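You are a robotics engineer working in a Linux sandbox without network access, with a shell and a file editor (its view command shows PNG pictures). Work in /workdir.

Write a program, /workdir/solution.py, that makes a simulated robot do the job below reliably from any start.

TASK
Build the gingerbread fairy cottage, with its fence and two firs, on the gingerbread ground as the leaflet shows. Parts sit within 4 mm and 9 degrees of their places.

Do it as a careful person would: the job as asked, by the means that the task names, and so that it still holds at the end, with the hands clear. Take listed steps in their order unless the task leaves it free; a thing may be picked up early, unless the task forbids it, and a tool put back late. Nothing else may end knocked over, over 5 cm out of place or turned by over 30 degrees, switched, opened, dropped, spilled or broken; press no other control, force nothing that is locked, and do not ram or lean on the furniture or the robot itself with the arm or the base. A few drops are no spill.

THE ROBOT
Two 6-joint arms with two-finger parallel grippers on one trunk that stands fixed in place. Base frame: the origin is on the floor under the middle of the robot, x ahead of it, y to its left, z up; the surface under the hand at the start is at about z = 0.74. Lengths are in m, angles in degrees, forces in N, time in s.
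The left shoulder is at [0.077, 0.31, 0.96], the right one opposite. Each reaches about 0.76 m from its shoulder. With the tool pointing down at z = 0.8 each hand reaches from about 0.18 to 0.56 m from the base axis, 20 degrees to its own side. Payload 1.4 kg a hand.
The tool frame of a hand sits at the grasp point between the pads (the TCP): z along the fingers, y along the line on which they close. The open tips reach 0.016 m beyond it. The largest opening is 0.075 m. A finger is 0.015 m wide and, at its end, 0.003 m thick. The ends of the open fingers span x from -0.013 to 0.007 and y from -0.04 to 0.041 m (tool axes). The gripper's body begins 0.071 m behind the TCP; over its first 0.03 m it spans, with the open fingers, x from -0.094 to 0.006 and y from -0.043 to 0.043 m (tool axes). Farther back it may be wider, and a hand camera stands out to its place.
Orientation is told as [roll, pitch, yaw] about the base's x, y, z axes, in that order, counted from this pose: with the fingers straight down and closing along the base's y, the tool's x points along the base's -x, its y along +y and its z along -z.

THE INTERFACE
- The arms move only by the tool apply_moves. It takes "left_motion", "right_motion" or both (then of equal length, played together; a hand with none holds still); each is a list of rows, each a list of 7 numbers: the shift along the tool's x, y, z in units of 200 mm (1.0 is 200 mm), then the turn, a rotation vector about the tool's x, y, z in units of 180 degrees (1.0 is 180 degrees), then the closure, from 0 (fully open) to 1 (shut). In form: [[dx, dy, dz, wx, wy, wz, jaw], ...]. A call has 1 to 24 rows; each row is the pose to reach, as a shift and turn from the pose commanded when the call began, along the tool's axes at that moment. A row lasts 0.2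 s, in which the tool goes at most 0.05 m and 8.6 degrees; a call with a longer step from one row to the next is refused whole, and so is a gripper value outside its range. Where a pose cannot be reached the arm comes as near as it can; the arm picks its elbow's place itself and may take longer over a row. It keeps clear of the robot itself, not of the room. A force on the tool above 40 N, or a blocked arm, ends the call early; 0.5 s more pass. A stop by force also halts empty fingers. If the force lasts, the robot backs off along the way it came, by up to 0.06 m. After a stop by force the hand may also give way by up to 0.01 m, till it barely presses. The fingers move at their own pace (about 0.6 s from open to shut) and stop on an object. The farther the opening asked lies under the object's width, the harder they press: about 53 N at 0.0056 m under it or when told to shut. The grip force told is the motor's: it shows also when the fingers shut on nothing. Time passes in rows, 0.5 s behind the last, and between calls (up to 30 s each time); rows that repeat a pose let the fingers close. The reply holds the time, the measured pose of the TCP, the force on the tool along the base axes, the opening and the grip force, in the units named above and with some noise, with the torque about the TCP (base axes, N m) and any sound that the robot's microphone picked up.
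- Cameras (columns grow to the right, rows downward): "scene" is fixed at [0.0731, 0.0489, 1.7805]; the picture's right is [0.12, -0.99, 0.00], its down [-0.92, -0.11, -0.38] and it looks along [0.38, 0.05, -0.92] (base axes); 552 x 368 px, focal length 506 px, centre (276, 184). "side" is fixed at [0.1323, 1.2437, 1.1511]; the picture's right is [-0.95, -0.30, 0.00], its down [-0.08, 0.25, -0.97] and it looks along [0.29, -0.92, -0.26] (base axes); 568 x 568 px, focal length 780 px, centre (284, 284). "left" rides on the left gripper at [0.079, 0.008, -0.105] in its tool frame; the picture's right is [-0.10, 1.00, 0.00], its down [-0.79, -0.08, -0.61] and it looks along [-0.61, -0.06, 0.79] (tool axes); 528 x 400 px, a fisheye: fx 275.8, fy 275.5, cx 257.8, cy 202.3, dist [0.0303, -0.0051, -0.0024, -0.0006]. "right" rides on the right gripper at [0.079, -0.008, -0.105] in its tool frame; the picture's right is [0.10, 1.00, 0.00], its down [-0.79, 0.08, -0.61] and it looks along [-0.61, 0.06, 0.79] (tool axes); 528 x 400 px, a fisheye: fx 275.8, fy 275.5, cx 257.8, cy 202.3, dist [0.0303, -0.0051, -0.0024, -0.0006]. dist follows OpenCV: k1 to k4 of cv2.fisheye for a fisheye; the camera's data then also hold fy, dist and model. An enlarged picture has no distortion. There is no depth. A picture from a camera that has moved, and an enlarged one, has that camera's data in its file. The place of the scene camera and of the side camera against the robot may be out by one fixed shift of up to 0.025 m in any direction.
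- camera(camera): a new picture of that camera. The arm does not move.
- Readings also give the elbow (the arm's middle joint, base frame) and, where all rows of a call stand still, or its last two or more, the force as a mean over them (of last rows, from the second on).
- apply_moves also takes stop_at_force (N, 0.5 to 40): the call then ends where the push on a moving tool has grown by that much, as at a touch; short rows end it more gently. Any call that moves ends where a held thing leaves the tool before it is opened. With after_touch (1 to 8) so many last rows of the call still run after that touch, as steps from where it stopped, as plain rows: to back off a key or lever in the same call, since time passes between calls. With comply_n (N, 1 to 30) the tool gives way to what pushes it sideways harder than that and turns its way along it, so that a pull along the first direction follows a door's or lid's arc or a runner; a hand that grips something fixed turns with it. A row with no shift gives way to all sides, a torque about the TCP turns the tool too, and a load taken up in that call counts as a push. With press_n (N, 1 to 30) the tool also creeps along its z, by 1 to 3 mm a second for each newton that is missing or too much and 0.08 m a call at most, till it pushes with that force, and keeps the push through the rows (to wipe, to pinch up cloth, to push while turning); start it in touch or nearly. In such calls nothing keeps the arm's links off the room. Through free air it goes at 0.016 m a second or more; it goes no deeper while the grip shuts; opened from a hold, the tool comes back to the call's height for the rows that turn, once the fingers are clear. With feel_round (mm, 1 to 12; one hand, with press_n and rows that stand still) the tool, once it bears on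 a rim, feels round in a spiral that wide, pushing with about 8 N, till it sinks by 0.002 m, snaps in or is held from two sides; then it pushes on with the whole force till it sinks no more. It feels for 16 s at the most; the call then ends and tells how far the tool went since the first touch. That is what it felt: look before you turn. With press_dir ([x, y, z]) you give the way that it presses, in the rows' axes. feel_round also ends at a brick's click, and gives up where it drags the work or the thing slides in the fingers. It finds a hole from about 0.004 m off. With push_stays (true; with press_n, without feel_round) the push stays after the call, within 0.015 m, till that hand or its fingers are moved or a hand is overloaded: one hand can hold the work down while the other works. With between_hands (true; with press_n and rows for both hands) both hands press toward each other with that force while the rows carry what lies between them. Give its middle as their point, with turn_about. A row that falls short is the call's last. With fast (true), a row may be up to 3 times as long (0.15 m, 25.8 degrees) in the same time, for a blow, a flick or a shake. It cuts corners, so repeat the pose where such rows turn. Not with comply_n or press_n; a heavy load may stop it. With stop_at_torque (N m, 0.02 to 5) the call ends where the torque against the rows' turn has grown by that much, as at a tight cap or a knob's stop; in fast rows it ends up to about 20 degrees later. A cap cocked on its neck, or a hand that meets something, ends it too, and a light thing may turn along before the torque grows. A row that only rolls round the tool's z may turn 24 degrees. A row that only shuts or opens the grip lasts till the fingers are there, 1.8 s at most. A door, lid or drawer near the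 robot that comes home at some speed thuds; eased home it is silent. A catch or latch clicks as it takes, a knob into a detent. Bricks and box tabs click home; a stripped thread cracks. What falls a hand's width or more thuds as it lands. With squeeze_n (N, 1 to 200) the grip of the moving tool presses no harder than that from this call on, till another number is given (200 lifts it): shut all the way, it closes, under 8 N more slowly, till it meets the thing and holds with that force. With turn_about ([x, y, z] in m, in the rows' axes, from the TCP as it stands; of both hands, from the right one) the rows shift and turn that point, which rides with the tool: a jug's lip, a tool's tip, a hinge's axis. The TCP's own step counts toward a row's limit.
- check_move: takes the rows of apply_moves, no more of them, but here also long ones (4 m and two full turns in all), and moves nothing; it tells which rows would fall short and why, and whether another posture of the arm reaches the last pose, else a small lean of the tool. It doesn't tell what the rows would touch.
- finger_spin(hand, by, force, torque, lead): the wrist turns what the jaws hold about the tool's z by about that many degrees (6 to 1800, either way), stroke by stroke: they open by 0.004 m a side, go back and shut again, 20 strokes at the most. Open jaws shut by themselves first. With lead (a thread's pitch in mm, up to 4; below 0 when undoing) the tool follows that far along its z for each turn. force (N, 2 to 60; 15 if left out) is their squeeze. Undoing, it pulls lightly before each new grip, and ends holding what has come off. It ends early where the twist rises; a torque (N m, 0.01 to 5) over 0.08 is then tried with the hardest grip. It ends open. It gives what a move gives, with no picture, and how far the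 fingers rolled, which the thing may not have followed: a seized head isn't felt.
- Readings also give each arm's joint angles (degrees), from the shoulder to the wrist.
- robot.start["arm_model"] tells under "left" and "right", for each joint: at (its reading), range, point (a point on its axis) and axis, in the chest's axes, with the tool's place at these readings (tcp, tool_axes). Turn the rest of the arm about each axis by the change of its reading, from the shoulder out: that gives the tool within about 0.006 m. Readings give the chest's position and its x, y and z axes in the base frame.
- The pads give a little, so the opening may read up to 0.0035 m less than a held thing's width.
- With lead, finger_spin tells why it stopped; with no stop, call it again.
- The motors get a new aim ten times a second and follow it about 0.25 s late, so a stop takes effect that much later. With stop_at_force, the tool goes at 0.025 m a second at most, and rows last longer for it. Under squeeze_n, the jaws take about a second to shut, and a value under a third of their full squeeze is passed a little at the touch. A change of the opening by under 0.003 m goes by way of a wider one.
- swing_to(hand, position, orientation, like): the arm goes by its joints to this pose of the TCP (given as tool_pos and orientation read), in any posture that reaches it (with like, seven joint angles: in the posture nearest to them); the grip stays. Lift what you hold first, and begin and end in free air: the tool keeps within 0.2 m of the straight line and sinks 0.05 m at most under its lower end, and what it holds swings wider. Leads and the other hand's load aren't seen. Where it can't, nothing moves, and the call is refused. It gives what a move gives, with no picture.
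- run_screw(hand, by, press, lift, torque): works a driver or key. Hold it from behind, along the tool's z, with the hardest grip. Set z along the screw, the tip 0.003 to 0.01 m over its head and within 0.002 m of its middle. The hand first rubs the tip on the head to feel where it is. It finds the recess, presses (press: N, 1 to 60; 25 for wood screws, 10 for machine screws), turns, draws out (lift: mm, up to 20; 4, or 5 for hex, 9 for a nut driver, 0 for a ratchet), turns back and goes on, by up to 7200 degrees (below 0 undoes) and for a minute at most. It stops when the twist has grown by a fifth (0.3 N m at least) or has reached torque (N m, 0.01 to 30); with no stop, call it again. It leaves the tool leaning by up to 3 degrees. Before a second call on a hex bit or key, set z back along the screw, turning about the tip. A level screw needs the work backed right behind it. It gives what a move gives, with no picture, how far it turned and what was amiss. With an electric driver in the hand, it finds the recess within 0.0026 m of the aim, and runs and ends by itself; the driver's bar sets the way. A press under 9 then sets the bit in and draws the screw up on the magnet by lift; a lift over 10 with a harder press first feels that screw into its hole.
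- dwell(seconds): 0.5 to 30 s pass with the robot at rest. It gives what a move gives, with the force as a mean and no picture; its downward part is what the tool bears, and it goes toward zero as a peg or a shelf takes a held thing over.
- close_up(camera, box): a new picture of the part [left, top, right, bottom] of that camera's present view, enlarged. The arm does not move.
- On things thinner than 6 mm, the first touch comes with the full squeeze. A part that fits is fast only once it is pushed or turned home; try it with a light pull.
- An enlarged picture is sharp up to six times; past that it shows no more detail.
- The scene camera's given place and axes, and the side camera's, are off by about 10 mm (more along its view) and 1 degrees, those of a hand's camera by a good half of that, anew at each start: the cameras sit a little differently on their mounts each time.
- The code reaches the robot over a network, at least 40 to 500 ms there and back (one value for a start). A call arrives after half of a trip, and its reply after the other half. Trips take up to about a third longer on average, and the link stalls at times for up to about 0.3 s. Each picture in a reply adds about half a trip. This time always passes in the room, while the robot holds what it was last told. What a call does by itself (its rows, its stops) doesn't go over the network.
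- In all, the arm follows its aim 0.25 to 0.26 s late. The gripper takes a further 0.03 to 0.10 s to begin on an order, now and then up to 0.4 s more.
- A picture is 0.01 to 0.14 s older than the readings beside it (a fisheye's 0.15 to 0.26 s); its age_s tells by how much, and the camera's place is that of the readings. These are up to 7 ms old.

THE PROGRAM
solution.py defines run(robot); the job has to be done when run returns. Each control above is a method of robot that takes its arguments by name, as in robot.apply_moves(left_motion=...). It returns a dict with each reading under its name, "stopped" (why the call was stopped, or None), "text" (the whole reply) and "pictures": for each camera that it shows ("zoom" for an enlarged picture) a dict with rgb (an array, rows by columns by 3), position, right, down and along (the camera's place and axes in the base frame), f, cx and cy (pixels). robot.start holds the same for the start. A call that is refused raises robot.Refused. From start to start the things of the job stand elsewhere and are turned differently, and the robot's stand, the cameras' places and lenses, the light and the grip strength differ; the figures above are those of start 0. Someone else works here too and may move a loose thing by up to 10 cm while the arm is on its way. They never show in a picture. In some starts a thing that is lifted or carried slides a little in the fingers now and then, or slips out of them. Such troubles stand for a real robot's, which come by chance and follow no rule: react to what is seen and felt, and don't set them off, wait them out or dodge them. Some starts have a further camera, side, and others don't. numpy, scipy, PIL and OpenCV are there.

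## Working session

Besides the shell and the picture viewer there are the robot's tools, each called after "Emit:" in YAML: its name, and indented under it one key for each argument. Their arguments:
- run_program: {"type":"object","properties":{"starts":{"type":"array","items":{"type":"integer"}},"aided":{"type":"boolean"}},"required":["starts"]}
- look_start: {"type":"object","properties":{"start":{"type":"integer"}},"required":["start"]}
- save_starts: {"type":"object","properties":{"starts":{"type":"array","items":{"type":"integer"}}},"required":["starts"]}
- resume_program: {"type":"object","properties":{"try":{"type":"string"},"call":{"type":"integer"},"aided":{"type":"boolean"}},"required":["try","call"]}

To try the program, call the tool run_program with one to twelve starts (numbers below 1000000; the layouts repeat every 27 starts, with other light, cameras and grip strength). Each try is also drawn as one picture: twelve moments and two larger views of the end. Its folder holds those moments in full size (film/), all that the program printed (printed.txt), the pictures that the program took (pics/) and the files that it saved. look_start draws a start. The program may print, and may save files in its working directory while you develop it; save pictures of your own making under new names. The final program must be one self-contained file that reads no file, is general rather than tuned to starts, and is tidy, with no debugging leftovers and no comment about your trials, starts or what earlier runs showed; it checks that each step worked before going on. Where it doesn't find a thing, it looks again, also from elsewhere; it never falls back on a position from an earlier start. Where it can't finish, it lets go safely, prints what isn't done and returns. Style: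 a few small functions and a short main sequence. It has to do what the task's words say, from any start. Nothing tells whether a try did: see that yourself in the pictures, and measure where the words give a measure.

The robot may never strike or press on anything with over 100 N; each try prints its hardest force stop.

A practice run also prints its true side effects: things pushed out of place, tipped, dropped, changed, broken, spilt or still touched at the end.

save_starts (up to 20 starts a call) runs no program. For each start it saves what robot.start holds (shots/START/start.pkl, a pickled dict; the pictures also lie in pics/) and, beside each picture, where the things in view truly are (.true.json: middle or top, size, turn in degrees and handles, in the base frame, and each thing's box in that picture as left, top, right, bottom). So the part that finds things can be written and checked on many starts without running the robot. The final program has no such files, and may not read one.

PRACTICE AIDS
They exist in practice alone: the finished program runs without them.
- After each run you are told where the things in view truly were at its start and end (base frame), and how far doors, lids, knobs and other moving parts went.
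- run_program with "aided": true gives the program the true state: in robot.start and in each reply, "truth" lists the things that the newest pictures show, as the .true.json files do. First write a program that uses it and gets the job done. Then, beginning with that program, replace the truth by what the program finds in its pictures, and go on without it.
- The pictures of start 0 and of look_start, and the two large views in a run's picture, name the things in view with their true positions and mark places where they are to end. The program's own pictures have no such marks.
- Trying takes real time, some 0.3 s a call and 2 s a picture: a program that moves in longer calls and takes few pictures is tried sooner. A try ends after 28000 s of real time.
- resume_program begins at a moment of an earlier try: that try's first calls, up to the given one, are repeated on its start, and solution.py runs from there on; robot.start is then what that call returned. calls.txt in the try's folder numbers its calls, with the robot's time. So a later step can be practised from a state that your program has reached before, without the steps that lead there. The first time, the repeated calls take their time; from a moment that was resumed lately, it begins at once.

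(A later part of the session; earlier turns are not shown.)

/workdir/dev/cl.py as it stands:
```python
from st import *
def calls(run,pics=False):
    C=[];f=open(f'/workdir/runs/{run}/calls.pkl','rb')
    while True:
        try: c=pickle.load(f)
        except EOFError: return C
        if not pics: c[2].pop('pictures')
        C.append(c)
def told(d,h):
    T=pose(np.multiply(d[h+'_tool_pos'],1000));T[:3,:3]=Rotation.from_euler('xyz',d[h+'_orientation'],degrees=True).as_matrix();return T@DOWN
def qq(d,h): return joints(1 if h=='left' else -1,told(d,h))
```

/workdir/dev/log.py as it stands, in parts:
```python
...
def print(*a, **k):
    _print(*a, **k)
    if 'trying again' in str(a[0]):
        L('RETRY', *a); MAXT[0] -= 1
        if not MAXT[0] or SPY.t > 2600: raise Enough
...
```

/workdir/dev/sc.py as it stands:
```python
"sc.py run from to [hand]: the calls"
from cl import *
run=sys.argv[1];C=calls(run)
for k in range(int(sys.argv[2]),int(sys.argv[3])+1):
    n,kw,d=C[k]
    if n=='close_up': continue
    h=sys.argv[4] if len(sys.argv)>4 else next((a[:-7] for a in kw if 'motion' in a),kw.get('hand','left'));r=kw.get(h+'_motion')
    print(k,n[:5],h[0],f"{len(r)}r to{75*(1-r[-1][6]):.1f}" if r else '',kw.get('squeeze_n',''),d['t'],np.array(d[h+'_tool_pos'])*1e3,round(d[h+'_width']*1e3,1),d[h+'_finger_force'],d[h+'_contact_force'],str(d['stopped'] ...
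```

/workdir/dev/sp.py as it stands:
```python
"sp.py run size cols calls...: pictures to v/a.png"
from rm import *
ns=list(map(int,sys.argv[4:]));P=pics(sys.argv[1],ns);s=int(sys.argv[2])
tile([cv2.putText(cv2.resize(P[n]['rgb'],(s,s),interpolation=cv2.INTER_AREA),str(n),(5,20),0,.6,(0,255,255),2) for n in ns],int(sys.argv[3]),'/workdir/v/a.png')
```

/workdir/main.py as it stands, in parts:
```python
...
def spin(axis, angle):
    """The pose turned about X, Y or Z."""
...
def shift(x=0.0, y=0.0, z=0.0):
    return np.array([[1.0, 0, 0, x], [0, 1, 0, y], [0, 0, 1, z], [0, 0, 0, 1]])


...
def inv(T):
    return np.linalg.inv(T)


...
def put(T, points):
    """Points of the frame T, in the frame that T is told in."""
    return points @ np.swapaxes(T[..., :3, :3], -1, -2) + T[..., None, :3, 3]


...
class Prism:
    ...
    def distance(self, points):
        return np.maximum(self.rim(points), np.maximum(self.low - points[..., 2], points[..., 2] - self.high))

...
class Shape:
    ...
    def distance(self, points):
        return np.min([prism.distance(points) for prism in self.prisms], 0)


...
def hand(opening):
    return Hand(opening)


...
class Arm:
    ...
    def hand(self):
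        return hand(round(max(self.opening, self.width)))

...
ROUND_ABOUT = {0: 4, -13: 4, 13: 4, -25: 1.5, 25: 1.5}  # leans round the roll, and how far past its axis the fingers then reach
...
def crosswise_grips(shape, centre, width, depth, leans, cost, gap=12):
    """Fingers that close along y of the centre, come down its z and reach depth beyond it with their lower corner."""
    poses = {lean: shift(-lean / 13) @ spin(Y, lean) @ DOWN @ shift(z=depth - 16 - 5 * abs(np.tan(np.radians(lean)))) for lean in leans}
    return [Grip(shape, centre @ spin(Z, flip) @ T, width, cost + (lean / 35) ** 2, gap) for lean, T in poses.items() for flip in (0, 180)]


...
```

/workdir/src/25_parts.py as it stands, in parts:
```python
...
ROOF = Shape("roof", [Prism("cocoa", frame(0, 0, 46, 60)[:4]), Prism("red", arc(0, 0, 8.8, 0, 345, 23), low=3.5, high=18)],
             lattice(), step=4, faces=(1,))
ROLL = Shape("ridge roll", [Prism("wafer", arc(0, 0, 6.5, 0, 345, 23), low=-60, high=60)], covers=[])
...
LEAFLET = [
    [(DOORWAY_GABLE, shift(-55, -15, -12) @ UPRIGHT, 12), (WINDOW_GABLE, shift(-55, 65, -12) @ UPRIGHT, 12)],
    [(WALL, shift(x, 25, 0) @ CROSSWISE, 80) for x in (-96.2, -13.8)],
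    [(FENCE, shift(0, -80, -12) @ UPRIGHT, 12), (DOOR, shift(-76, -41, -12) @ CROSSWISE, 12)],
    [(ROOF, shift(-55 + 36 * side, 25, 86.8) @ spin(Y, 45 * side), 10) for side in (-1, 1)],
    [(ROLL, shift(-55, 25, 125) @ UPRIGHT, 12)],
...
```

Emit:
run_program:
  starts: [192,198,204,213,193,199,201,206]

```text
start 192: the program ran to its end; ended at 1432 s after 752 calls; force stops 0; side effects: none; picture: runs/056_start192/film.png
truly, at the start (base frame, m): gingerbread ground middle [0.47, 0.125, 0.751], turned 11.0 degrees; doorway gable middle [0.568, 0.396, 0.811], turned -90.0 degrees; window gable middle [0.618, 0.396, 0.811], turned -90.0 degrees; cottage door middle [0.451, -0.117, 0.775], turned -94.0 degrees; cottage fence middle [0.445, -0.214, 0.771], turned -94.0 degrees; cottage wall middle [0.463, 0.396, 0.776], turned -90.0 degrees; forked fir half middle [0.501, -0.13, 0.788], turned -94.0 degrees; pointed fir half middle [0.55, -0.134, 0.792], turned -94.0 degrees; cottage wall middle [0.513, 0.396, 0.776], turned -90.0 degrees; forked fir half middle [0.493, -0.234, 0.788], turned -94.0 degrees; pointed fir half middle [0.543, -0.238, 0.792], turned -94.0 degrees; cottage roof middle [0.342, 0.62, 0.76], turned -82.0 degrees; cottage roof middle [0.35, 0.408, 0.76], turned -1.0 degrees; wafer ridge roll middle [0.635, -0.107, 0.746], turned 12.0 degrees; moss brownie middle [0.388, -0.38, 0.758], turned -90.0 degrees; green brownie box right front ear middle [0.345, -0.591, 0.741], turned to -0.0 degrees (shut 90.0, open 0.0)
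truly, at the end (base frame, m): gingerbread ground middle [0.336, 0.043, 0.751], turned 14.0 degrees; doorway gable middle [0.286, 0.015, 0.815], turned -166.0 degrees; window gable middle [0.266, 0.092, 0.815], turned -166.0 degrees; cottage door middle [0.272, -0.014, 0.779], turned -76.0 degrees; cottage fence middle [0.356, -0.034, 0.775], turned -166.0 degrees; cottage wall middle [0.316, 0.064, 0.792], turned 104.0 degrees; forked fir half middle [0.443, 0.023, 0.792], turned 14.0 degrees; pointed fir half middle [0.442, 0.024, 0.808], turned -76.0 degrees; cottage wall middle [0.235, 0.044, 0.792], turned 104.0 degrees; forked fir half middle [0.415, 0.117, 0.792], turned 14.0 degrees; pointed fir half middle [0.415, 0.117, 0.808], turned -75.0 degrees; cottage roof middle [0.317, 0.065, 0.855], turned -166.0 degrees; cottage roof middle [0.235, 0.042, 0.855], turned -166.0 degrees; wafer ridge roll middle [0.276, 0.051, 0.887], turned 14.0 degrees; marble roof board middle [0.352, 0.483, 0.744], turned -91.0 degrees; moss brownie middle [0.388, -0.38, 0.758], turned -90.0 degrees
truly, parts that move: green brownie box right front ear turns from 90 (shut) to 0 (open) degrees: -0 at the start, -0 to -0 on the way, -0 at the end; green brownie box inner wall turns from 90 (shut) to 0 (open) degrees: -0 at the start, -0 to -0 on the way, -0 at the end
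the forked fir half does not go in; trying again
end t=1432 calls=752 cpu=180 built=13

start 198: the program ran to its end; ended at 1198 s after 627 calls; force stops 0; side effects: none; picture: runs/056_start198/film.png
truly, at the start (base frame, m): gingerbread ground middle [0.359, -0.022, 0.751], turned 11.0 degrees; doorway gable middle [0.487, 0.331, 0.811], turned -87.0 degrees; window gable middle [0.536, 0.333, 0.811], turned -87.0 degrees; cottage door middle [0.34, -0.245, 0.775], turned -98.0 degrees; cottage fence middle [0.327, -0.342, 0.771], turned -98.0 degrees; cottage wall middle [0.382, 0.326, 0.776], turned -87.0 degrees; forked fir half middle [0.389, -0.262, 0.788], turned -98.0 degrees; pointed fir half middle [0.438, -0.269, 0.792], turned -98.0 degrees; cottage wall middle [0.432, 0.328, 0.776], turned -87.0 degrees; forked fir half middle [0.375, -0.365, 0.788], turned -98.0 degrees; pointed fir half middle [0.424, -0.372, 0.792], turned -98.0 degrees; cottage roof middle [0.227, 0.378, 0.76], turned -111.0 degrees; cottage roof middle [0.232, 0.226, 0.76], turned 39.0 degrees; wafer ridge roll middle [0.529, -0.337, 0.746], turned -19.0 degrees; marble roof board middle [0.241, 0.284, 0.744], turned -89.0 degrees; marble wafer board middle [0.248, -0.28, 0.748], turned -90.0 degrees
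truly, at the end (base frame, m): gingerbread ground middle [0.332, -0.047, 0.751], turned 12.0 degrees; doorway gable middle [0.281, -0.073, 0.815], turned -168.0 degrees; window gable middle [0.265, 0.006, 0.815], turned -168.0 degrees; cottage door middle [0.266, -0.102, 0.779], turned 102.0 degrees; cottage fence middle [0.349, -0.124, 0.775], turned 11.0 degrees; cottage wall middle [0.313, -0.025, 0.792], turned 101.0 degrees; forked fir half middle [0.437, -0.071, 0.792], turned 12.0 degrees; pointed fir half middle [0.437, -0.07, 0.808], turned -79.0 degrees; cottage wall middle [0.233, -0.041, 0.792], turned 101.0 degrees; forked fir half middle [0.414, 0.023, 0.792], turned 12.0 degrees; pointed fir half middle [0.413, 0.024, 0.808], turned -78.0 degrees; cottage roof middle [0.314, -0.024, 0.855], turned 12.0 degrees; cottage roof middle [0.231, -0.042, 0.855], turned 12.0 degrees; wafer ridge roll middle [0.272, -0.033, 0.887], turned 12.0 degrees; moss brownie middle [0.288, -0.53, 0.758], turned -90.0 degrees; marble brownie board middle [0.348, -0.53, 0.744], turned -90.0 degrees
end t=1198 calls=627 cpu=143 built=13

start 204: the program ran to its end; ended at 553 s after 264 calls; force stops 0; side effects: none; picture: runs/056_start204/film.png
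truly, at the start (base frame, m): gingerbread ground middle [0.442, 0.042, 0.751], turned -175.0 degrees; doorway gable middle [0.551, 0.356, 0.811], turned -103.0 degrees; window gable middle [0.6, 0.345, 0.811], turned -103.0 degrees; cottage door middle [0.523, -0.188, 0.775], turned -93.0 degrees; cottage fence middle [0.518, -0.284, 0.771], turned -93.0 degrees; cottage wall middle [0.449, 0.379, 0.776], turned -103.0 degrees; forked fir half middle [0.572, -0.2, 0.788], turned -93.0 degrees; pointed fir half middle [0.622, -0.203, 0.792], turned -93.0 degrees; cottage wall middle [0.498, 0.368, 0.776], turned -103.0 degrees; forked fir half middle [0.567, -0.304, 0.788], turned -93.0 degrees; pointed fir half middle [0.617, -0.307, 0.792], turned -93.0 degrees; cottage roof middle [0.321, 0.49, 0.76], turned 14.0 degrees; cottage roof middle [0.344, 0.327, 0.76], turned 1.0 degrees; wafer ridge roll middle [0.442, -0.296, 0.747], turned 36.0 degrees; marble roof board middle [0.342, 0.402, 0.744], turned -89.0 degrees; moss brownie middle [0.388, -0.48, 0.758], turned -90.0 degrees
truly, at the end (base frame, m): gingerbread ground middle [0.38, 0.078, 0.751], turned -178.0 degrees; doorway gable middle [0.345, 0.169, 0.765], turned -43.0 degrees; window gable middle [0.6, 0.345, 0.811], turned -103.0 degrees; cottage door middle [0.523, -0.188, 0.775], turned -93.0 degrees; cottage fence middle [0.518, -0.284, 0.771], turned -93.0 degrees; cottage wall middle [0.449, 0.379, 0.776], turned -103.0 degrees; forked fir half middle [0.572, -0.2, 0.788], turned -93.0 degrees; pointed fir half middle [0.622, -0.203, 0.792], turned -93.0 degrees; cottage wall middle [0.498, 0.368, 0.776], turned -103.0 degrees; forked fir half middle [0.567, -0.304, 0.788], turned -93.0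 degrees; pointed fir half middle [0.617, -0.307, 0.792], turned -93.0 degrees; cottage roof middle [0.321, 0.49, 0.76], turned 14.0 degrees; cottage roof middle [0.344, 0.327, 0.76], turned 1.0 degrees; wafer ridge roll middle [0.442, -0.296, 0.747], turned 36.0 degrees; moss brownie middle [0.388, -0.48, 0.758], turned -90.0 degrees; marble roof board middle [0.342, 0.402, 0.744], turned -89.0 degrees
the doorway gable slipped out of the left hand; trying again
the doorway gable slipped out of the right hand; trying again
the doorway gable slipped out of the right hand; trying again
something is in the way of the fingers at the doorway gable; trying again
the doorway gable slipped out of the right hand; trying again
something is in the way of the fingers at the doorway gable; trying again
the doorway gable slipped out of the right hand; trying again
the right arm was stopped: stopped in row 1 (left hand): the held thing left the tool; the commanded pose is now the measured one; trying again
the right arm was stopped: stopped in row 5 (right hand): the held thing left the tool; the commanded pose is now the measured one; trying again
the doorway gable slipped out of the left hand; trying again
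Stopped because the doorway gable could not be put in. Not built in: doorway gable, window gable, wall, wall, fence, door, roof, roof, ridge roll, forked fir half, forked fir half, pointed fir half, pointed fir half
end t=553 calls=264 cpu=100 built=0

start 213: the program ran to its end; ended at 1700 s after 784 calls; force stops 0; side effects: none; picture: runs/056_start213/film.png
truly, at the start (base frame, m): gingerbread ground middle [0.48, 0.148, 0.751], turned 93.0 degrees; doorway gable middle [0.52, 0.496, 0.811], turned -87.0 degrees; window gable middle [0.57, 0.499, 0.811], turned -87.0 degrees; cottage door middle [0.457, -0.106, 0.775], turned -87.0 degrees; cottage fence middle [0.463, -0.203, 0.771], turned -87.0 degrees; cottage wall middle [0.416, 0.491, 0.776], turned -87.0 degrees; forked fir half middle [0.507, -0.113, 0.788], turned -87.0 degrees; pointed fir half middle [0.557, -0.11, 0.792], turned -87.0 degrees; cottage wall middle [0.465, 0.493, 0.776], turned -87.0 degrees; forked fir half middle [0.514, -0.217, 0.788], turned -87.0 degrees; pointed fir half middle [0.563, -0.214, 0.792], turned -87.0 degrees; cottage roof middle [0.276, 0.56, 0.76], turned 147.0 degrees; cottage roof middle [0.266, 0.295, 0.757], turned 101.0 degrees; wafer ridge roll middle [0.277, 0.067, 0.746], turned -143.0 degrees; marble roof board middle [0.288, 0.47, 0.744], turned -90.0 degrees; moss brownie middle [0.338, -0.38, 0.758], turned -90.0 degrees
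truly, at the end (base frame, m): gingerbread ground middle [0.433, 0.111, 0.751], turned 90.0 degrees; doorway gable middle [0.448, 0.056, 0.815], turned -90.0 degrees; window gable middle [0.369, 0.056, 0.815], turned -90.0 degrees; cottage door middle [0.473, 0.035, 0.779], turned 180.0 degrees; cottage fence middle [0.512, 0.111, 0.775], turned -90.0 degrees; cottage wall middle [0.409, 0.014, 0.792], turned -180.0 degrees; forked fir half middle [0.479, 0.208, 0.792], turned -90.0 degrees; pointed fir half middle [0.479, 0.209, 0.808], turned 180.0 degrees; cottage wall middle [0.409, 0.098, 0.792], turned 180.0 degrees; forked fir half middle [0.382, 0.206, 0.792], turned -90.0 degrees; pointed fir half middle [0.382, 0.205, 0.808], turned 0.0 degrees; cottage roof middle [0.408, 0.099, 0.855], turned 90.0 degrees; cottage roof middle [0.409, 0.014, 0.855], turned 90.0 degrees; wafer ridge roll middle [0.409, 0.056, 0.887], turned -90.0 degrees; marble roof board middle [0.288, 0.47, 0.744], turned -90.0 degrees; moss brownie middle [0.338, -0.38, 0.758], turned -90.0 degrees
truly, parts that move: green brownie box right front ear turns from 90 (shut) to 0 (open) degrees: -0 at the start, -0 to -0 on the way, -0 at the end
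something is in the way of the fingers at the ground; trying again
something is in the way of the fingers at the ridge roll; trying again
the hands find no place to meet; trying again
the hands find no place to meet; trying again
the pointed fir half cannot be made out in the hand; trying again
end t=1700 calls=784 cpu=278 built=13

start 193: the program ran to its end; ended at 1273 s after 705 calls; force stops 0; side effects: none; picture: runs/056_start193/film.png
truly, at the start (base frame, m): gingerbread ground middle [0.522, 0.049, 0.751], turned -90.0 degrees; doorway gable middle [0.659, 0.393, 0.811], turned -84.0 degrees; window gable middle [0.709, 0.398, 0.811], turned -84.0 degrees; cottage door middle [0.503, -0.226, 0.775], turned -79.0 degrees; cottage fence middle [0.521, -0.321, 0.771], turned -79.0 degrees; cottage wall middle [0.555, 0.383, 0.776], turned -84.0 degrees; forked fir half middle [0.554, -0.226, 0.788], turned -79.0 degrees; pointed fir half middle [0.603, -0.217, 0.792], turned -79.0 degrees; cottage wall middle [0.605, 0.388, 0.776], turned -84.0 degrees; forked fir half middle [0.573, -0.329, 0.788], turned -79.0 degrees; pointed fir half middle [0.623, -0.319, 0.792], turned -79.0 degrees; cottage roof middle [0.382, 0.487, 0.76], turned 64.0 degrees; cottage roof middle [0.388, 0.295, 0.76], turned 0.0 degrees; wafer ridge roll middle [0.354, -0.015, 0.746], turned 0.0 degrees; moss brownie middle [0.438, -0.48, 0.758], turned -90.0 degrees; marble roof board middle [0.388, 0.37, 0.744], turned -90.0 degrees
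truly, at the end (base frame, m): gingerbread ground middle [0.482, 0.062, 0.751], turned -90.0 degrees; doorway gable middle [0.467, 0.117, 0.815], turned -90.0 degrees; window gable middle [0.548, 0.116, 0.815], turned -90.0 degrees; cottage door middle [0.441, 0.138, 0.779], turned 1.0 degrees; cottage fence middle [0.403, 0.062, 0.775], turned 90.0 degrees; cottage wall middle [0.507, 0.076, 0.792], turned -180.0 degrees; forked fir half middle [0.535, -0.031, 0.792], turned -90.0 degrees; pointed fir half middle [0.536, -0.031, 0.808], turned 1.0 degrees; cottage wall middle [0.507, 0.158, 0.792], turned 180.0 degrees; forked fir half middle [0.438, -0.036, 0.792], turned -89.0 degrees; pointed fir half middle [0.438, -0.036, 0.808], turned 1.0 degrees; cottage roof middle [0.509, 0.074, 0.855], turned -90.0 degrees; cottage roof middle [0.508, 0.159, 0.855], turned 90.0 degrees; wafer ridge roll middle [0.505, 0.117, 0.887], turned 90.0 degrees; moss brownie middle [0.438, -0.48, 0.758], turned -90.0 degrees; marble roof board middle [0.388, 0.37, 0.744], turned -90.0 degrees
something is in the way of the fingers at the doorway gable; trying again
something is in the way of the fingers at the doorway gable; trying again
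the doorway gable slipped out of the left hand; trying again
the left arm was stopped: stopped in row 1 (left hand): the held thing left the tool; the commanded pose is now the measured one; trying again
end t=1273 calls=705 cpu=144 built=13

start 199: the program ran to its end; ended at 1353 s after 742 calls; force stops 0; side effects: hut ridge broken; picture: runs/056_start199/film.png
truly, at the start (base frame, m): gingerbread ground middle [0.518, 0.013, 0.751], turned -88.0 degrees; doorway gable middle [0.555, 0.296, 0.811], turned -93.0 degrees; window gable middle [0.605, 0.293, 0.811], turned -93.0 degrees; cottage door middle [0.44, -0.235, 0.775], turned -89.0 degrees; cottage fence middle [0.441, -0.332, 0.771], turned -89.0 degrees; cottage wall middle [0.451, 0.301, 0.776], turned -93.0 degrees; forked fir half middle [0.49, -0.244, 0.788], turned -89.0 degrees; pointed fir half middle [0.54, -0.243, 0.792], turned -89.0 degrees; cottage wall middle [0.501, 0.298, 0.776], turned -93.0 degrees; forked fir half middle [0.491, -0.348, 0.788], turned -89.0 degrees; pointed fir half middle [0.541, -0.347, 0.792], turned -89.0 degrees; cottage roof middle [0.35, 0.423, 0.76], turned -5.0 degrees; cottage roof middle [0.337, 0.273, 0.76], turned -5.0 degrees; wafer ridge roll middle [0.627, -0.235, 0.746], turned -33.0 degrees; moss brownie middle [0.388, -0.53, 0.758], turned -90.0 degrees; marble roof board middle [0.344, 0.348, 0.744], turned -95.0 degrees
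truly, at the end (base frame, m): gingerbread ground middle [0.429, 0.013, 0.751], turned -86.0 degrees; doorway gable middle [0.413, 0.069, 0.815], turned -86.0 degrees; window gable middle [0.493, 0.073, 0.815], turned -86.0 degrees; cottage door middle [0.383, 0.087, 0.779], turned -175.0 degrees; cottage fence middle [0.351, 0.009, 0.775], turned 94.0 degrees; cottage wall middle [0.454, 0.029, 0.792], turned -176.0 degrees; forked fir half middle [0.487, -0.077, 0.792], turned -86.0 degrees; pointed fir half middle [0.391, -0.086, 0.808], turned 4.0 degrees; cottage wall middle [0.449, 0.112, 0.792], turned -177.0 degrees; forked fir half middle [0.391, -0.086, 0.792], turned -86.0 degrees; pointed fir half middle [0.487, -0.076, 0.808], turned 4.0 degrees; cottage roof middle [0.45, 0.113, 0.856], turned -87.0 degrees; cottage roof middle [0.471, 0.03, 0.856], turned -87.0 degrees; wafer ridge roll middle [0.45, 0.069, 0.886], turned 93.0 degrees; moss brownie middle [0.388, -0.53, 0.758], turned -90.0 degrees; marble roof board middle [0.344, 0.348, 0.744], turned -95.0 degrees
the ridge roll does not go in; trying again
the ridge roll slipped out of the right hand; trying again
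the fingers missed the ridge roll; trying again
end t=1353 calls=742 cpu=147 built=13

start 201: the program ran to its end; ended at 1551 s after 727 calls; force stops 0; side effects: none; picture: runs/056_start201/film.png
truly, at the start (base frame, m): gingerbread ground middle [0.498, 0.11, 0.751], turned -90.0 degrees; doorway gable middle [0.571, 0.429, 0.811], turned -93.0 degrees; window gable middle [0.621, 0.426, 0.811], turned -93.0 degrees; cottage door middle [0.473, -0.116, 0.775], turned -97.0 degrees; cottage fence middle [0.461, -0.213, 0.771], turned -97.0 degrees; cottage wall middle [0.467, 0.435, 0.776], turned -93.0 degrees; forked fir half middle [0.521, -0.132, 0.788], turned -97.0 degrees; pointed fir half middle [0.571, -0.138, 0.792], turned -97.0 degrees; cottage wall middle [0.517, 0.432, 0.776], turned -93.0 degrees; forked fir half middle [0.509, -0.236, 0.788], turned -97.0 degrees; pointed fir half middle [0.558, -0.242, 0.792], turned -97.0 degrees; cottage roof middle [0.354, 0.476, 0.76], turned -175.0 degrees; cottage roof middle [0.317, 0.284, 0.76], turned 179.0 degrees; wafer ridge roll middle [0.26, -0.122, 0.747], turned 138.0 degrees; moss brownie middle [0.388, -0.43, 0.758], turned -90.0 degrees; marble brownie board middle [0.448, -0.43, 0.744], turned -90.0 degrees
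truly, at the end (base frame, m): gingerbread ground middle [0.498, 0.11, 0.751], turned -90.0 degrees; doorway gable middle [0.482, 0.165, 0.815], turned -90.0 degrees; window gable middle [0.564, 0.164, 0.815], turned -90.0 degrees; cottage door middle [0.458, 0.186, 0.779], turned 0.0 degrees; cottage fence middle [0.419, 0.111, 0.775], turned -90.0 degrees; cottage wall middle [0.523, 0.123, 0.792], turned 180.0 degrees; forked fir half middle [0.453, 0.012, 0.792], turned -90.0 degrees; pointed fir half middle [0.452, 0.013, 0.808], turned 0.0 degrees; cottage wall middle [0.523, 0.207, 0.792], turned 180.0 degrees; forked fir half middle [0.55, 0.015, 0.792], turned -90.0 degrees; pointed fir half middle [0.549, 0.016, 0.808], turned 180.0 degrees; cottage roof middle [0.525, 0.207, 0.855], turned -90.0 degrees; cottage roof middle [0.524, 0.122, 0.855], turned 90.0 degrees; wafer ridge roll middle [0.524, 0.165, 0.887], turned -90.0 degrees; moss brownie middle [0.388, -0.43, 0.758], turned -90.0 degrees; marble roof board middle [0.335, 0.431, 0.744], turned -93.0 degrees
something is in the way of the fingers at the ground; trying again
the hands find no place to meet; trying again
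the hands find no place to meet; trying again
end t=1551 calls=727 cpu=153 built=13

start 206: the program ran to its end; ended at 1122 s after 572 calls; force stops 0; side effects: none; picture: runs/056_start206/film.png
truly, at the start (base frame, m): gingerbread ground middle [0.528, 0.168, 0.751], turned -96.0 degrees; doorway gable middle [0.555, 0.457, 0.811], turned -94.0 degrees; window gable middle [0.605, 0.454, 0.811], turned -94.0 degrees; cottage door middle [0.511, -0.12, 0.775], turned -86.0 degrees; cottage fence middle [0.518, -0.217, 0.771], turned -86.0 degrees; cottage wall middle [0.451, 0.465, 0.776], turned -94.0 degrees; forked fir half middle [0.562, -0.127, 0.788], turned -86.0 degrees; pointed fir half middle [0.612, -0.123, 0.792], turned -86.0 degrees; cottage wall middle [0.501, 0.461, 0.776], turned -94.0 degrees; forked fir half middle [0.569, -0.23, 0.788], turned -86.0 degrees; pointed fir half middle [0.619, -0.227, 0.792], turned -86.0 degrees; cottage roof middle [0.326, 0.564, 0.76], turned 138.0 degrees; cottage roof middle [0.325, 0.385, 0.76], turned -3.0 degrees; wafer ridge roll middle [0.364, -0.278, 0.746], turned -63.0 degrees; marble roof board middle [0.33, 0.46, 0.744], turned -93.0 degrees; moss brownie middle [0.388, -0.38, 0.758], turned -90.0 degrees
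truly, at the end (base frame, m): gingerbread ground middle [0.413, 0.115, 0.751], turned -92.0 degrees; doorway gable middle [0.403, 0.171, 0.815], turned -92.0 degrees; window gable middle [0.483, 0.167, 0.815], turned -92.0 degrees; cottage door middle [0.375, 0.192, 0.779], turned 180.0 degrees; cottage fence middle [0.334, 0.118, 0.775], turned 88.0 degrees; cottage wall middle [0.44, 0.127, 0.792], turned 178.0 degrees; forked fir half middle [0.461, 0.019, 0.792], turned -92.0 degrees; pointed fir half middle [0.462, 0.02, 0.808], turned -2.0 degrees; cottage wall middle [0.443, 0.211, 0.792], turned 177.0 degrees; forked fir half middle [0.365, 0.02, 0.792], turned -92.0 degrees; pointed fir half middle [0.366, 0.02, 0.808], turned -1.0 degrees; cottage roof middle [0.444, 0.212, 0.856], turned 87.0 degrees; cottage roof middle [0.447, 0.127, 0.856], turned -93.0 degrees; wafer ridge roll middle [0.439, 0.17, 0.887], turned -93.0 degrees; marble roof board middle [0.33, 0.46, 0.744], turned -93.0 degrees; moss brownie middle [0.388, -0.38, 0.758], turned -90.0 degrees
truly, parts that move: green brownie box right front ear turns from 90 (shut) to 0 (open) degrees: -0 at the start, -0 to -0 on the way, -0 at the end
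end t=1122 calls=572 cpu=119 built=13
```

```bash
cd /workdir; cp solution.py dev/solution_056.py; ./lk 056_start206 330 2000 'seated r|plan ri|plan fo|clasp 12|STATE.*(roof|roll)|RETRY' | cut -c1-130 | head -30;  ./lk 056_start199 380 2000 'seated r|plan ri|plan fo|clasp 12|STATE.*(roof|roll)|RETRY' | cut -c1-130 | head -60
```

```text
 331 675 seated roof True [0.2 0.6 0.9 -0.4 0.1 -0.2]
 337 683 seated roof True [0.8 -0.1 0.6 -0.3 -0.2 -0.3]
 337 683 STATE built roof
 349 706 seated roof True [1.1 0 0.3 -0.3 -0.2 -0.4]
 349 706 STATE checked roof
 367 743 seated roof True [0.4 1 0.7 -0.2 -0.1 -0.2]
 373 750 seated roof True [0.2 -0.4 0.6 -0.5 -0.4 -0.1]
 373 750 STATE built roof
 377 762 seated roof True [1.1 -1.1 1.1 -0.4 0 -0.3]
 377 762 STATE checked roof
 379 766 plan ridge roll right w13 tips [0 0.7 -2.8] z [0 -0.71 -0.71] cost 6.6;
 386 785 clasp 12 -> 11.0 3.5
 395 799 seated ridge roll False [1.7 4.4 -2.3 -0.2 -0.1 0.]
 397 802 seated ridge roll False [1.4 4.3 -2.5 -0.2 -0.1 -0.]
 399 805 seated ridge roll False [1.8 4.3 -2.6 -0.2 -0.2 -0.]
 407 821 seated ridge roll False [-1.7 4.3 1.6 0 0.6 0.]
 409 824 seated ridge roll False [-2.2 4.6 1.7 0 0.5 0.]
 411 826 seated ridge roll False [-1.9 4.5 1.7 -0.1 0.4 0.]
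 419 842 seated ridge roll True [0.8 3.4 1.1 -0.9 0.2 0.]
 425 849 seated ridge roll True [-0.7 1.7 3.1 -0.6 -0.3 -0.]
 425 849 STATE built ridge roll
 427 854 plan forked fir half right w38 tips [0 63.5 4.8] z [0 -0.89 0.45] cost 1.1;
 454 901 plan forked fir half right w38 tips [0 62.1 3.4] z [0 -0.95 0.31] cost 0.8;
 562 1101 seated ridge roll True [-0.7 1.1 1.1 -0.3 -0.9 -0.]
 562 1101 STATE checked ridge roll
 380 704 seated roof True [-0.7 1.9 0.7 0.4 0.1 -0.2]
 380 704 STATE built roof
 394 729 seated roof True [-0.7 2.1 0.3 0.3 -0.1 -0.4]
 394 729 STATE checked roof
 413 764 seated roof True [-0.6 -0.7 0.3 0.4 0.2 -0.4]
 419 769 seated roof True [-1 -0.1 0 0.5 0.2 -0.7]
 419 769 STATE built roof
 423 782 seated roof True [-0.8 -0.4 -0.6 0.5 0.2 -0.6]
 423 782 STATE checked roof
 425 785 plan ridge roll 
 432 803 clasp 12 -> 10.5 4.2
 443 823 plan ridge roll right w13 tips [0 -1 -22.9] z [0 -0.87 -0.5] cost 5.6;
 450 839 clasp 12 -> 9.9 6.0
 494 920 seated ridge roll False [-4.7 2.7 -2.3 0 0.1 -0.]
 496 923 seated ridge roll False [-4.7 2.9 -2.7 -0.2 0.2 -0.]
 498 926 seated ridge roll False [-4.6 2.9 -2.6 -0.1 0.1 -0.]
 513 958 RETRY the ridge roll does not go in; trying again
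 515 961 plan ridge roll 
 519 976 RETRY the ridge roll slipped out of the right hand; trying again
 523 981 plan ridge roll right w13 tips [0 0.7 -22.8] z [0 -0.71 -0.71] cost 5.8;
 535 1006 clasp 12 -> 18.4 0.1
 539 1011 RETRY the fingers missed the ridge roll; trying again
 543 1017 plan ridge roll right w13 tips [0 -1 -2.9] z [0 -0.87 -0.5] cost 5.2;
 553 1036 clasp 12 -> 7.8 2.2
 565 1058 seated ridge roll False [0.3 4.5 -2.3 0.2 0.1 -0.]
 567 1061 seated ridge roll False [0.5 4.7 -2.2 0.3 0 0.]
 569 1064 seated ridge roll False [0.5 4.7 -2.4 0.3 0 0.]
 577 1078 seated ridge roll True [-1.1 4.7 -0.5 -0.3 0 0.]
 583 1084 seated ridge roll True [0.8 0.2 -0.2 -0.2 -0.6 0.]
 583 1084 STATE built ridge roll
 585 1088 plan forked fir half right w38 tips [0 62.1 -3.4] z [0 -0.95 -0.31] cost 0.8;
 730 1328 seated ridge roll True [1.1 1.3 0 -0.8 -0.5 0.]
 730 1328 STATE checked ridge roll
```

```bash
cd /workdir && ./lk 056_start204 100 2000 'plan|clasp|RETRY' | cut -c1-150 | head -50
```

```text
 100 223 plan doorway gable left w31 tips [62.5 60.1 -3.4] z [0 -0.95 -0.31] cost 0.7;
 107 237 clasp 31 -> 29.7 6.7
 111 244 RETRY the doorway gable slipped out of the left hand; trying again
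 125 272 plan doorway gable right w23 tips [-26.2 47.9 0.5] z [0 -0.53 -0.85] cost 5.5;
 135 297 clasp 23 -> 23.9 5.5
 138 303 RETRY the doorway gable slipped out of the right hand; trying again
 146 317 plan doorway gable right w23 tips [26.2 47.9 0.5] z [0 -0.53 -0.85] cost 5.4;
 156 340 clasp 23 -> 23.3 4.1
 159 345 RETRY the doorway gable slipped out of the right hand; trying again
 167 358 plan doorway gable right w23 tips [-26.2 47.9 0.5] z [0 -0.53 -0.85] cost 5.3;
 177 379 RETRY something is in the way of the fingers at the doorway gable; trying again
 181 384 plan doorway gable right w23 tips [26.2 47.9 0.5] z [0 -0.53 -0.85] cost 7.2;
 189 400 clasp 23 -> 23.4 5.1
 192 406 RETRY the doorway gable slipped out of the right hand; trying again
 200 419 plan doorway gable right w23 tips [-26.2 47.9 0.5] z [0 -0.53 -0.85] cost 6.4;
 210 439 RETRY something is in the way of the fingers at the doorway gable; trying again
 214 446 plan doorway gable right w23 tips [26.2 47.9 0.5] z [0 -0.53 -0.85] cost 6.1;
 224 468 clasp 23 -> 23.5 4.9
 227 473 RETRY the doorway gable slipped out of the right hand; trying again
 231 479 plan doorway gable right w14 tips [-2.1 7 0.5] z [-0.53 0 -0.85] cost 9.1; left w31 tips [62.5 59.3 1.8] z [0 -0.99 0.16]
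 238 496 clasp 14 -> 14.1 6.5
 252 526 clasp 31 -> 28.2 5.7
 255 530 RETRY the right arm was stopped: stopped in row 1 (left hand): the held thing left the tool; the commanded pose is now th
 258 535 RETRY the right arm was stopped: stopped in row 5 (right hand): the held thing left the tool; the commanded pose is now t
 260 539 plan doorway gable left w29 tips [62.5 61.7 2.9] z [0 -0.99 0.16] cost 12.8;
 263 550 RETRY the doorway gable slipped out of the left hand; trying again
```

```bash
cd /workdir/dev && python3 sc.py 056_start206 388 423 right | cut -c1-100 | grep -v "apply r   "; cat > t128.py <<'EOF'
from st import *
P=[pl for st in LEAFLET for sh,pl,_ in st if sh is ROLL][0]
roofs=[pl for st in LEAFLET for sh,pl,_ in st if sh is ROOF]
print([ (p.low,p.high,p.loops[0].min(0),p.loops[0].max(0)) if hasattr(p,'low') else vars(p).keys() for p in ROOF.prisms])
for lean in 0,15,30,45,-15,-30,-45:
  row=[]
  for angle,depth in ROUND_ABOUT.items():
    g=crosswise_grips(ROLL,spin(Z,angle)@spin(X,-90)@spin(Z,90),13,depth,(lean,),0)[0]
    tips=put(shift(z=3)@P@spin(Z,-angle)@g.T,hand(10.5).tips)
    row.append(round(float(min(ROOF.distance(put(inv(r),tips)).min() for r in roofs)),1))
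  print(lean,row,tips[:,2].min())
EOF
python3 t128.py; grep -n "^ROOF" -A6 ../src/25_parts.py | cut -c1-200; python3 sp.py 056_start206 400 4 394 395 406 407 418 419 424 425
```

```text
388 apply r 15r to9.5  790.6 [428.5 175.8 933. ] 11.0 3.1 [3.5, 7.0, 1.7]  
392 apply r 2r to9.5  796.0 [428.1 174.3 920.6] 11.0 3.1 [-2.6, -4.7, -1.2]  
393 apply r 12r to9.5  799.1 [428.8 174.4 911. ] 11.0 2.9 [-0.4, -0.4, 0.1]  
400 apply r 6r to9.5  807.3 [428.1 173.1 929. ] 11.0 3.5 [0.2, -0.5, -0.9]  
401 apply r 2r to9.5  808.4 [426.6 176.4 923.8] 11.0 2.8 [-0.7, -1.5, 0.3]  
402 apply r 12r to9.5  811.5 [428.1 178.2 912.2] 11.0 3.1 [0.6, 1.8, 1.7]  
403 apply r 12r to9.5  814.7 [427.6 176.7 912. ] 11.0 3.0 [0.0, 2.2, 2.7]  
404 apply r 12r to9.5  817.9 [427.5 177.7 912.1] 11.0 3.4 [2.7, 6.8, 3.9]  
405 apply r 12r to9.5  821.0 [425.1 178.1 911.4] 11.0 3.1 [-0.3, -0.8, 2.9]  
412 apply r 6r to9.5  828.7 [423.  175.5 932.3] 11.0 3.0 [-1.7, -1.1, -1.0]  
413 apply r 2r to9.5  829.8 [425.3 176.8 917.5] 11.0 3.2 [-1.0, -3.1, -0.8]  
414 apply r 12r to9.5  832.9 [425.1 177.7 912.8] 11.0 3.1 [3.3, 6.1, 2.7]  
415 apply r 12r to9.5  836.0 [427.3 178.2 912.1] 11.0 3.3 [2.6, 3.0, 2.5]  
416 apply r 12r to9.5  839.3 [426.7 178.4 911.3] 11.0 3.2 [-4.9, -8.3, 0.3]  
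417 apply r 12r to9.5  842.4 [426.2 176.4 910.4] 11.0 3.1 [3.4, 5.1, 4.5]  
420 apply r 1r to9.5  844.2 [426.9 175.4 911.1] 11.0 3.2 [1.3, 1.5, 1.2]  
421 apply r 4r to16.5  845.7 [426.4 175.9 910.8] 16.8 0.5 [0.3, 0.3, 0.0]  
422 apply r 1r to50.0  846.9 [426.7 175.8 910. ] 50.0 0.2 [-0.3, -1.2, 0.3]  
423 apply r 6r to50.0  848.8 [402.6 171.8 931.6] 50.0 0.0 [1.1, 2.9, 0.2]  
[(-3.5, 3.5, array([-46., -60.]), array([46., 60.])), (3.5, 18, array([-8.8, -8.8]), array([8.8, 8.8]))]
0 [3.2, 3.2, 3.2, 4.9, 4.9] 126.5
15 [2.9, 2.9, 2.9, 4.6, 4.6] 126.03347317036136
30 [2.9, 2.9, 2.9, 4.4, 4.4] 125.70096189432334
45 [3.0, 3.0, 3.0, 4.3, 4.3] 125.52512626584708
-15 [2.9, 2.9, 2.9, 4.6, 4.6] 126.03347317036136
-30 [2.9, 2.9, 2.9, 4.4, 4.4] 125.70096189432336
-45 [3.0, 3.0, 3.0, 4.3, 4.3] 125.52512626584709
24:ROOF = Shape("roof", [Prism("cocoa", frame(0, 0, 46, 60)[:4]), Prism("red", arc(0, 0, 8.8, 0, 345, 23), low=3.5, high=18)],
25-             lattice(), step=4, faces=(1,))
26-ROLL = Shape("ridge roll", [Prism("wafer", arc(0, 0, 6.5, 0, 345, 23), low=-60, high=60)], covers=[])
27-RINGS = [(-55, 65, 61, 6), (-55, -15, 61, 6), (-76, -41, 6, 18), (0, -80, 48, 6), (95, 52, 27, 6), (98, -45, 27, 6)]
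28-GROUND = Shape("ground", [Prism("lawn", [corner for k, (x, y) in enumerate(frame(0, 0, 140, 90)[:4])
29-                                         for corner in arc(x, y, 10, 90 * k - 90, 90 * k, 2)], low=-15.5, high=0)],
30-               [frame(*ring) for ring in RINGS], step=4, faces=(1,),
```

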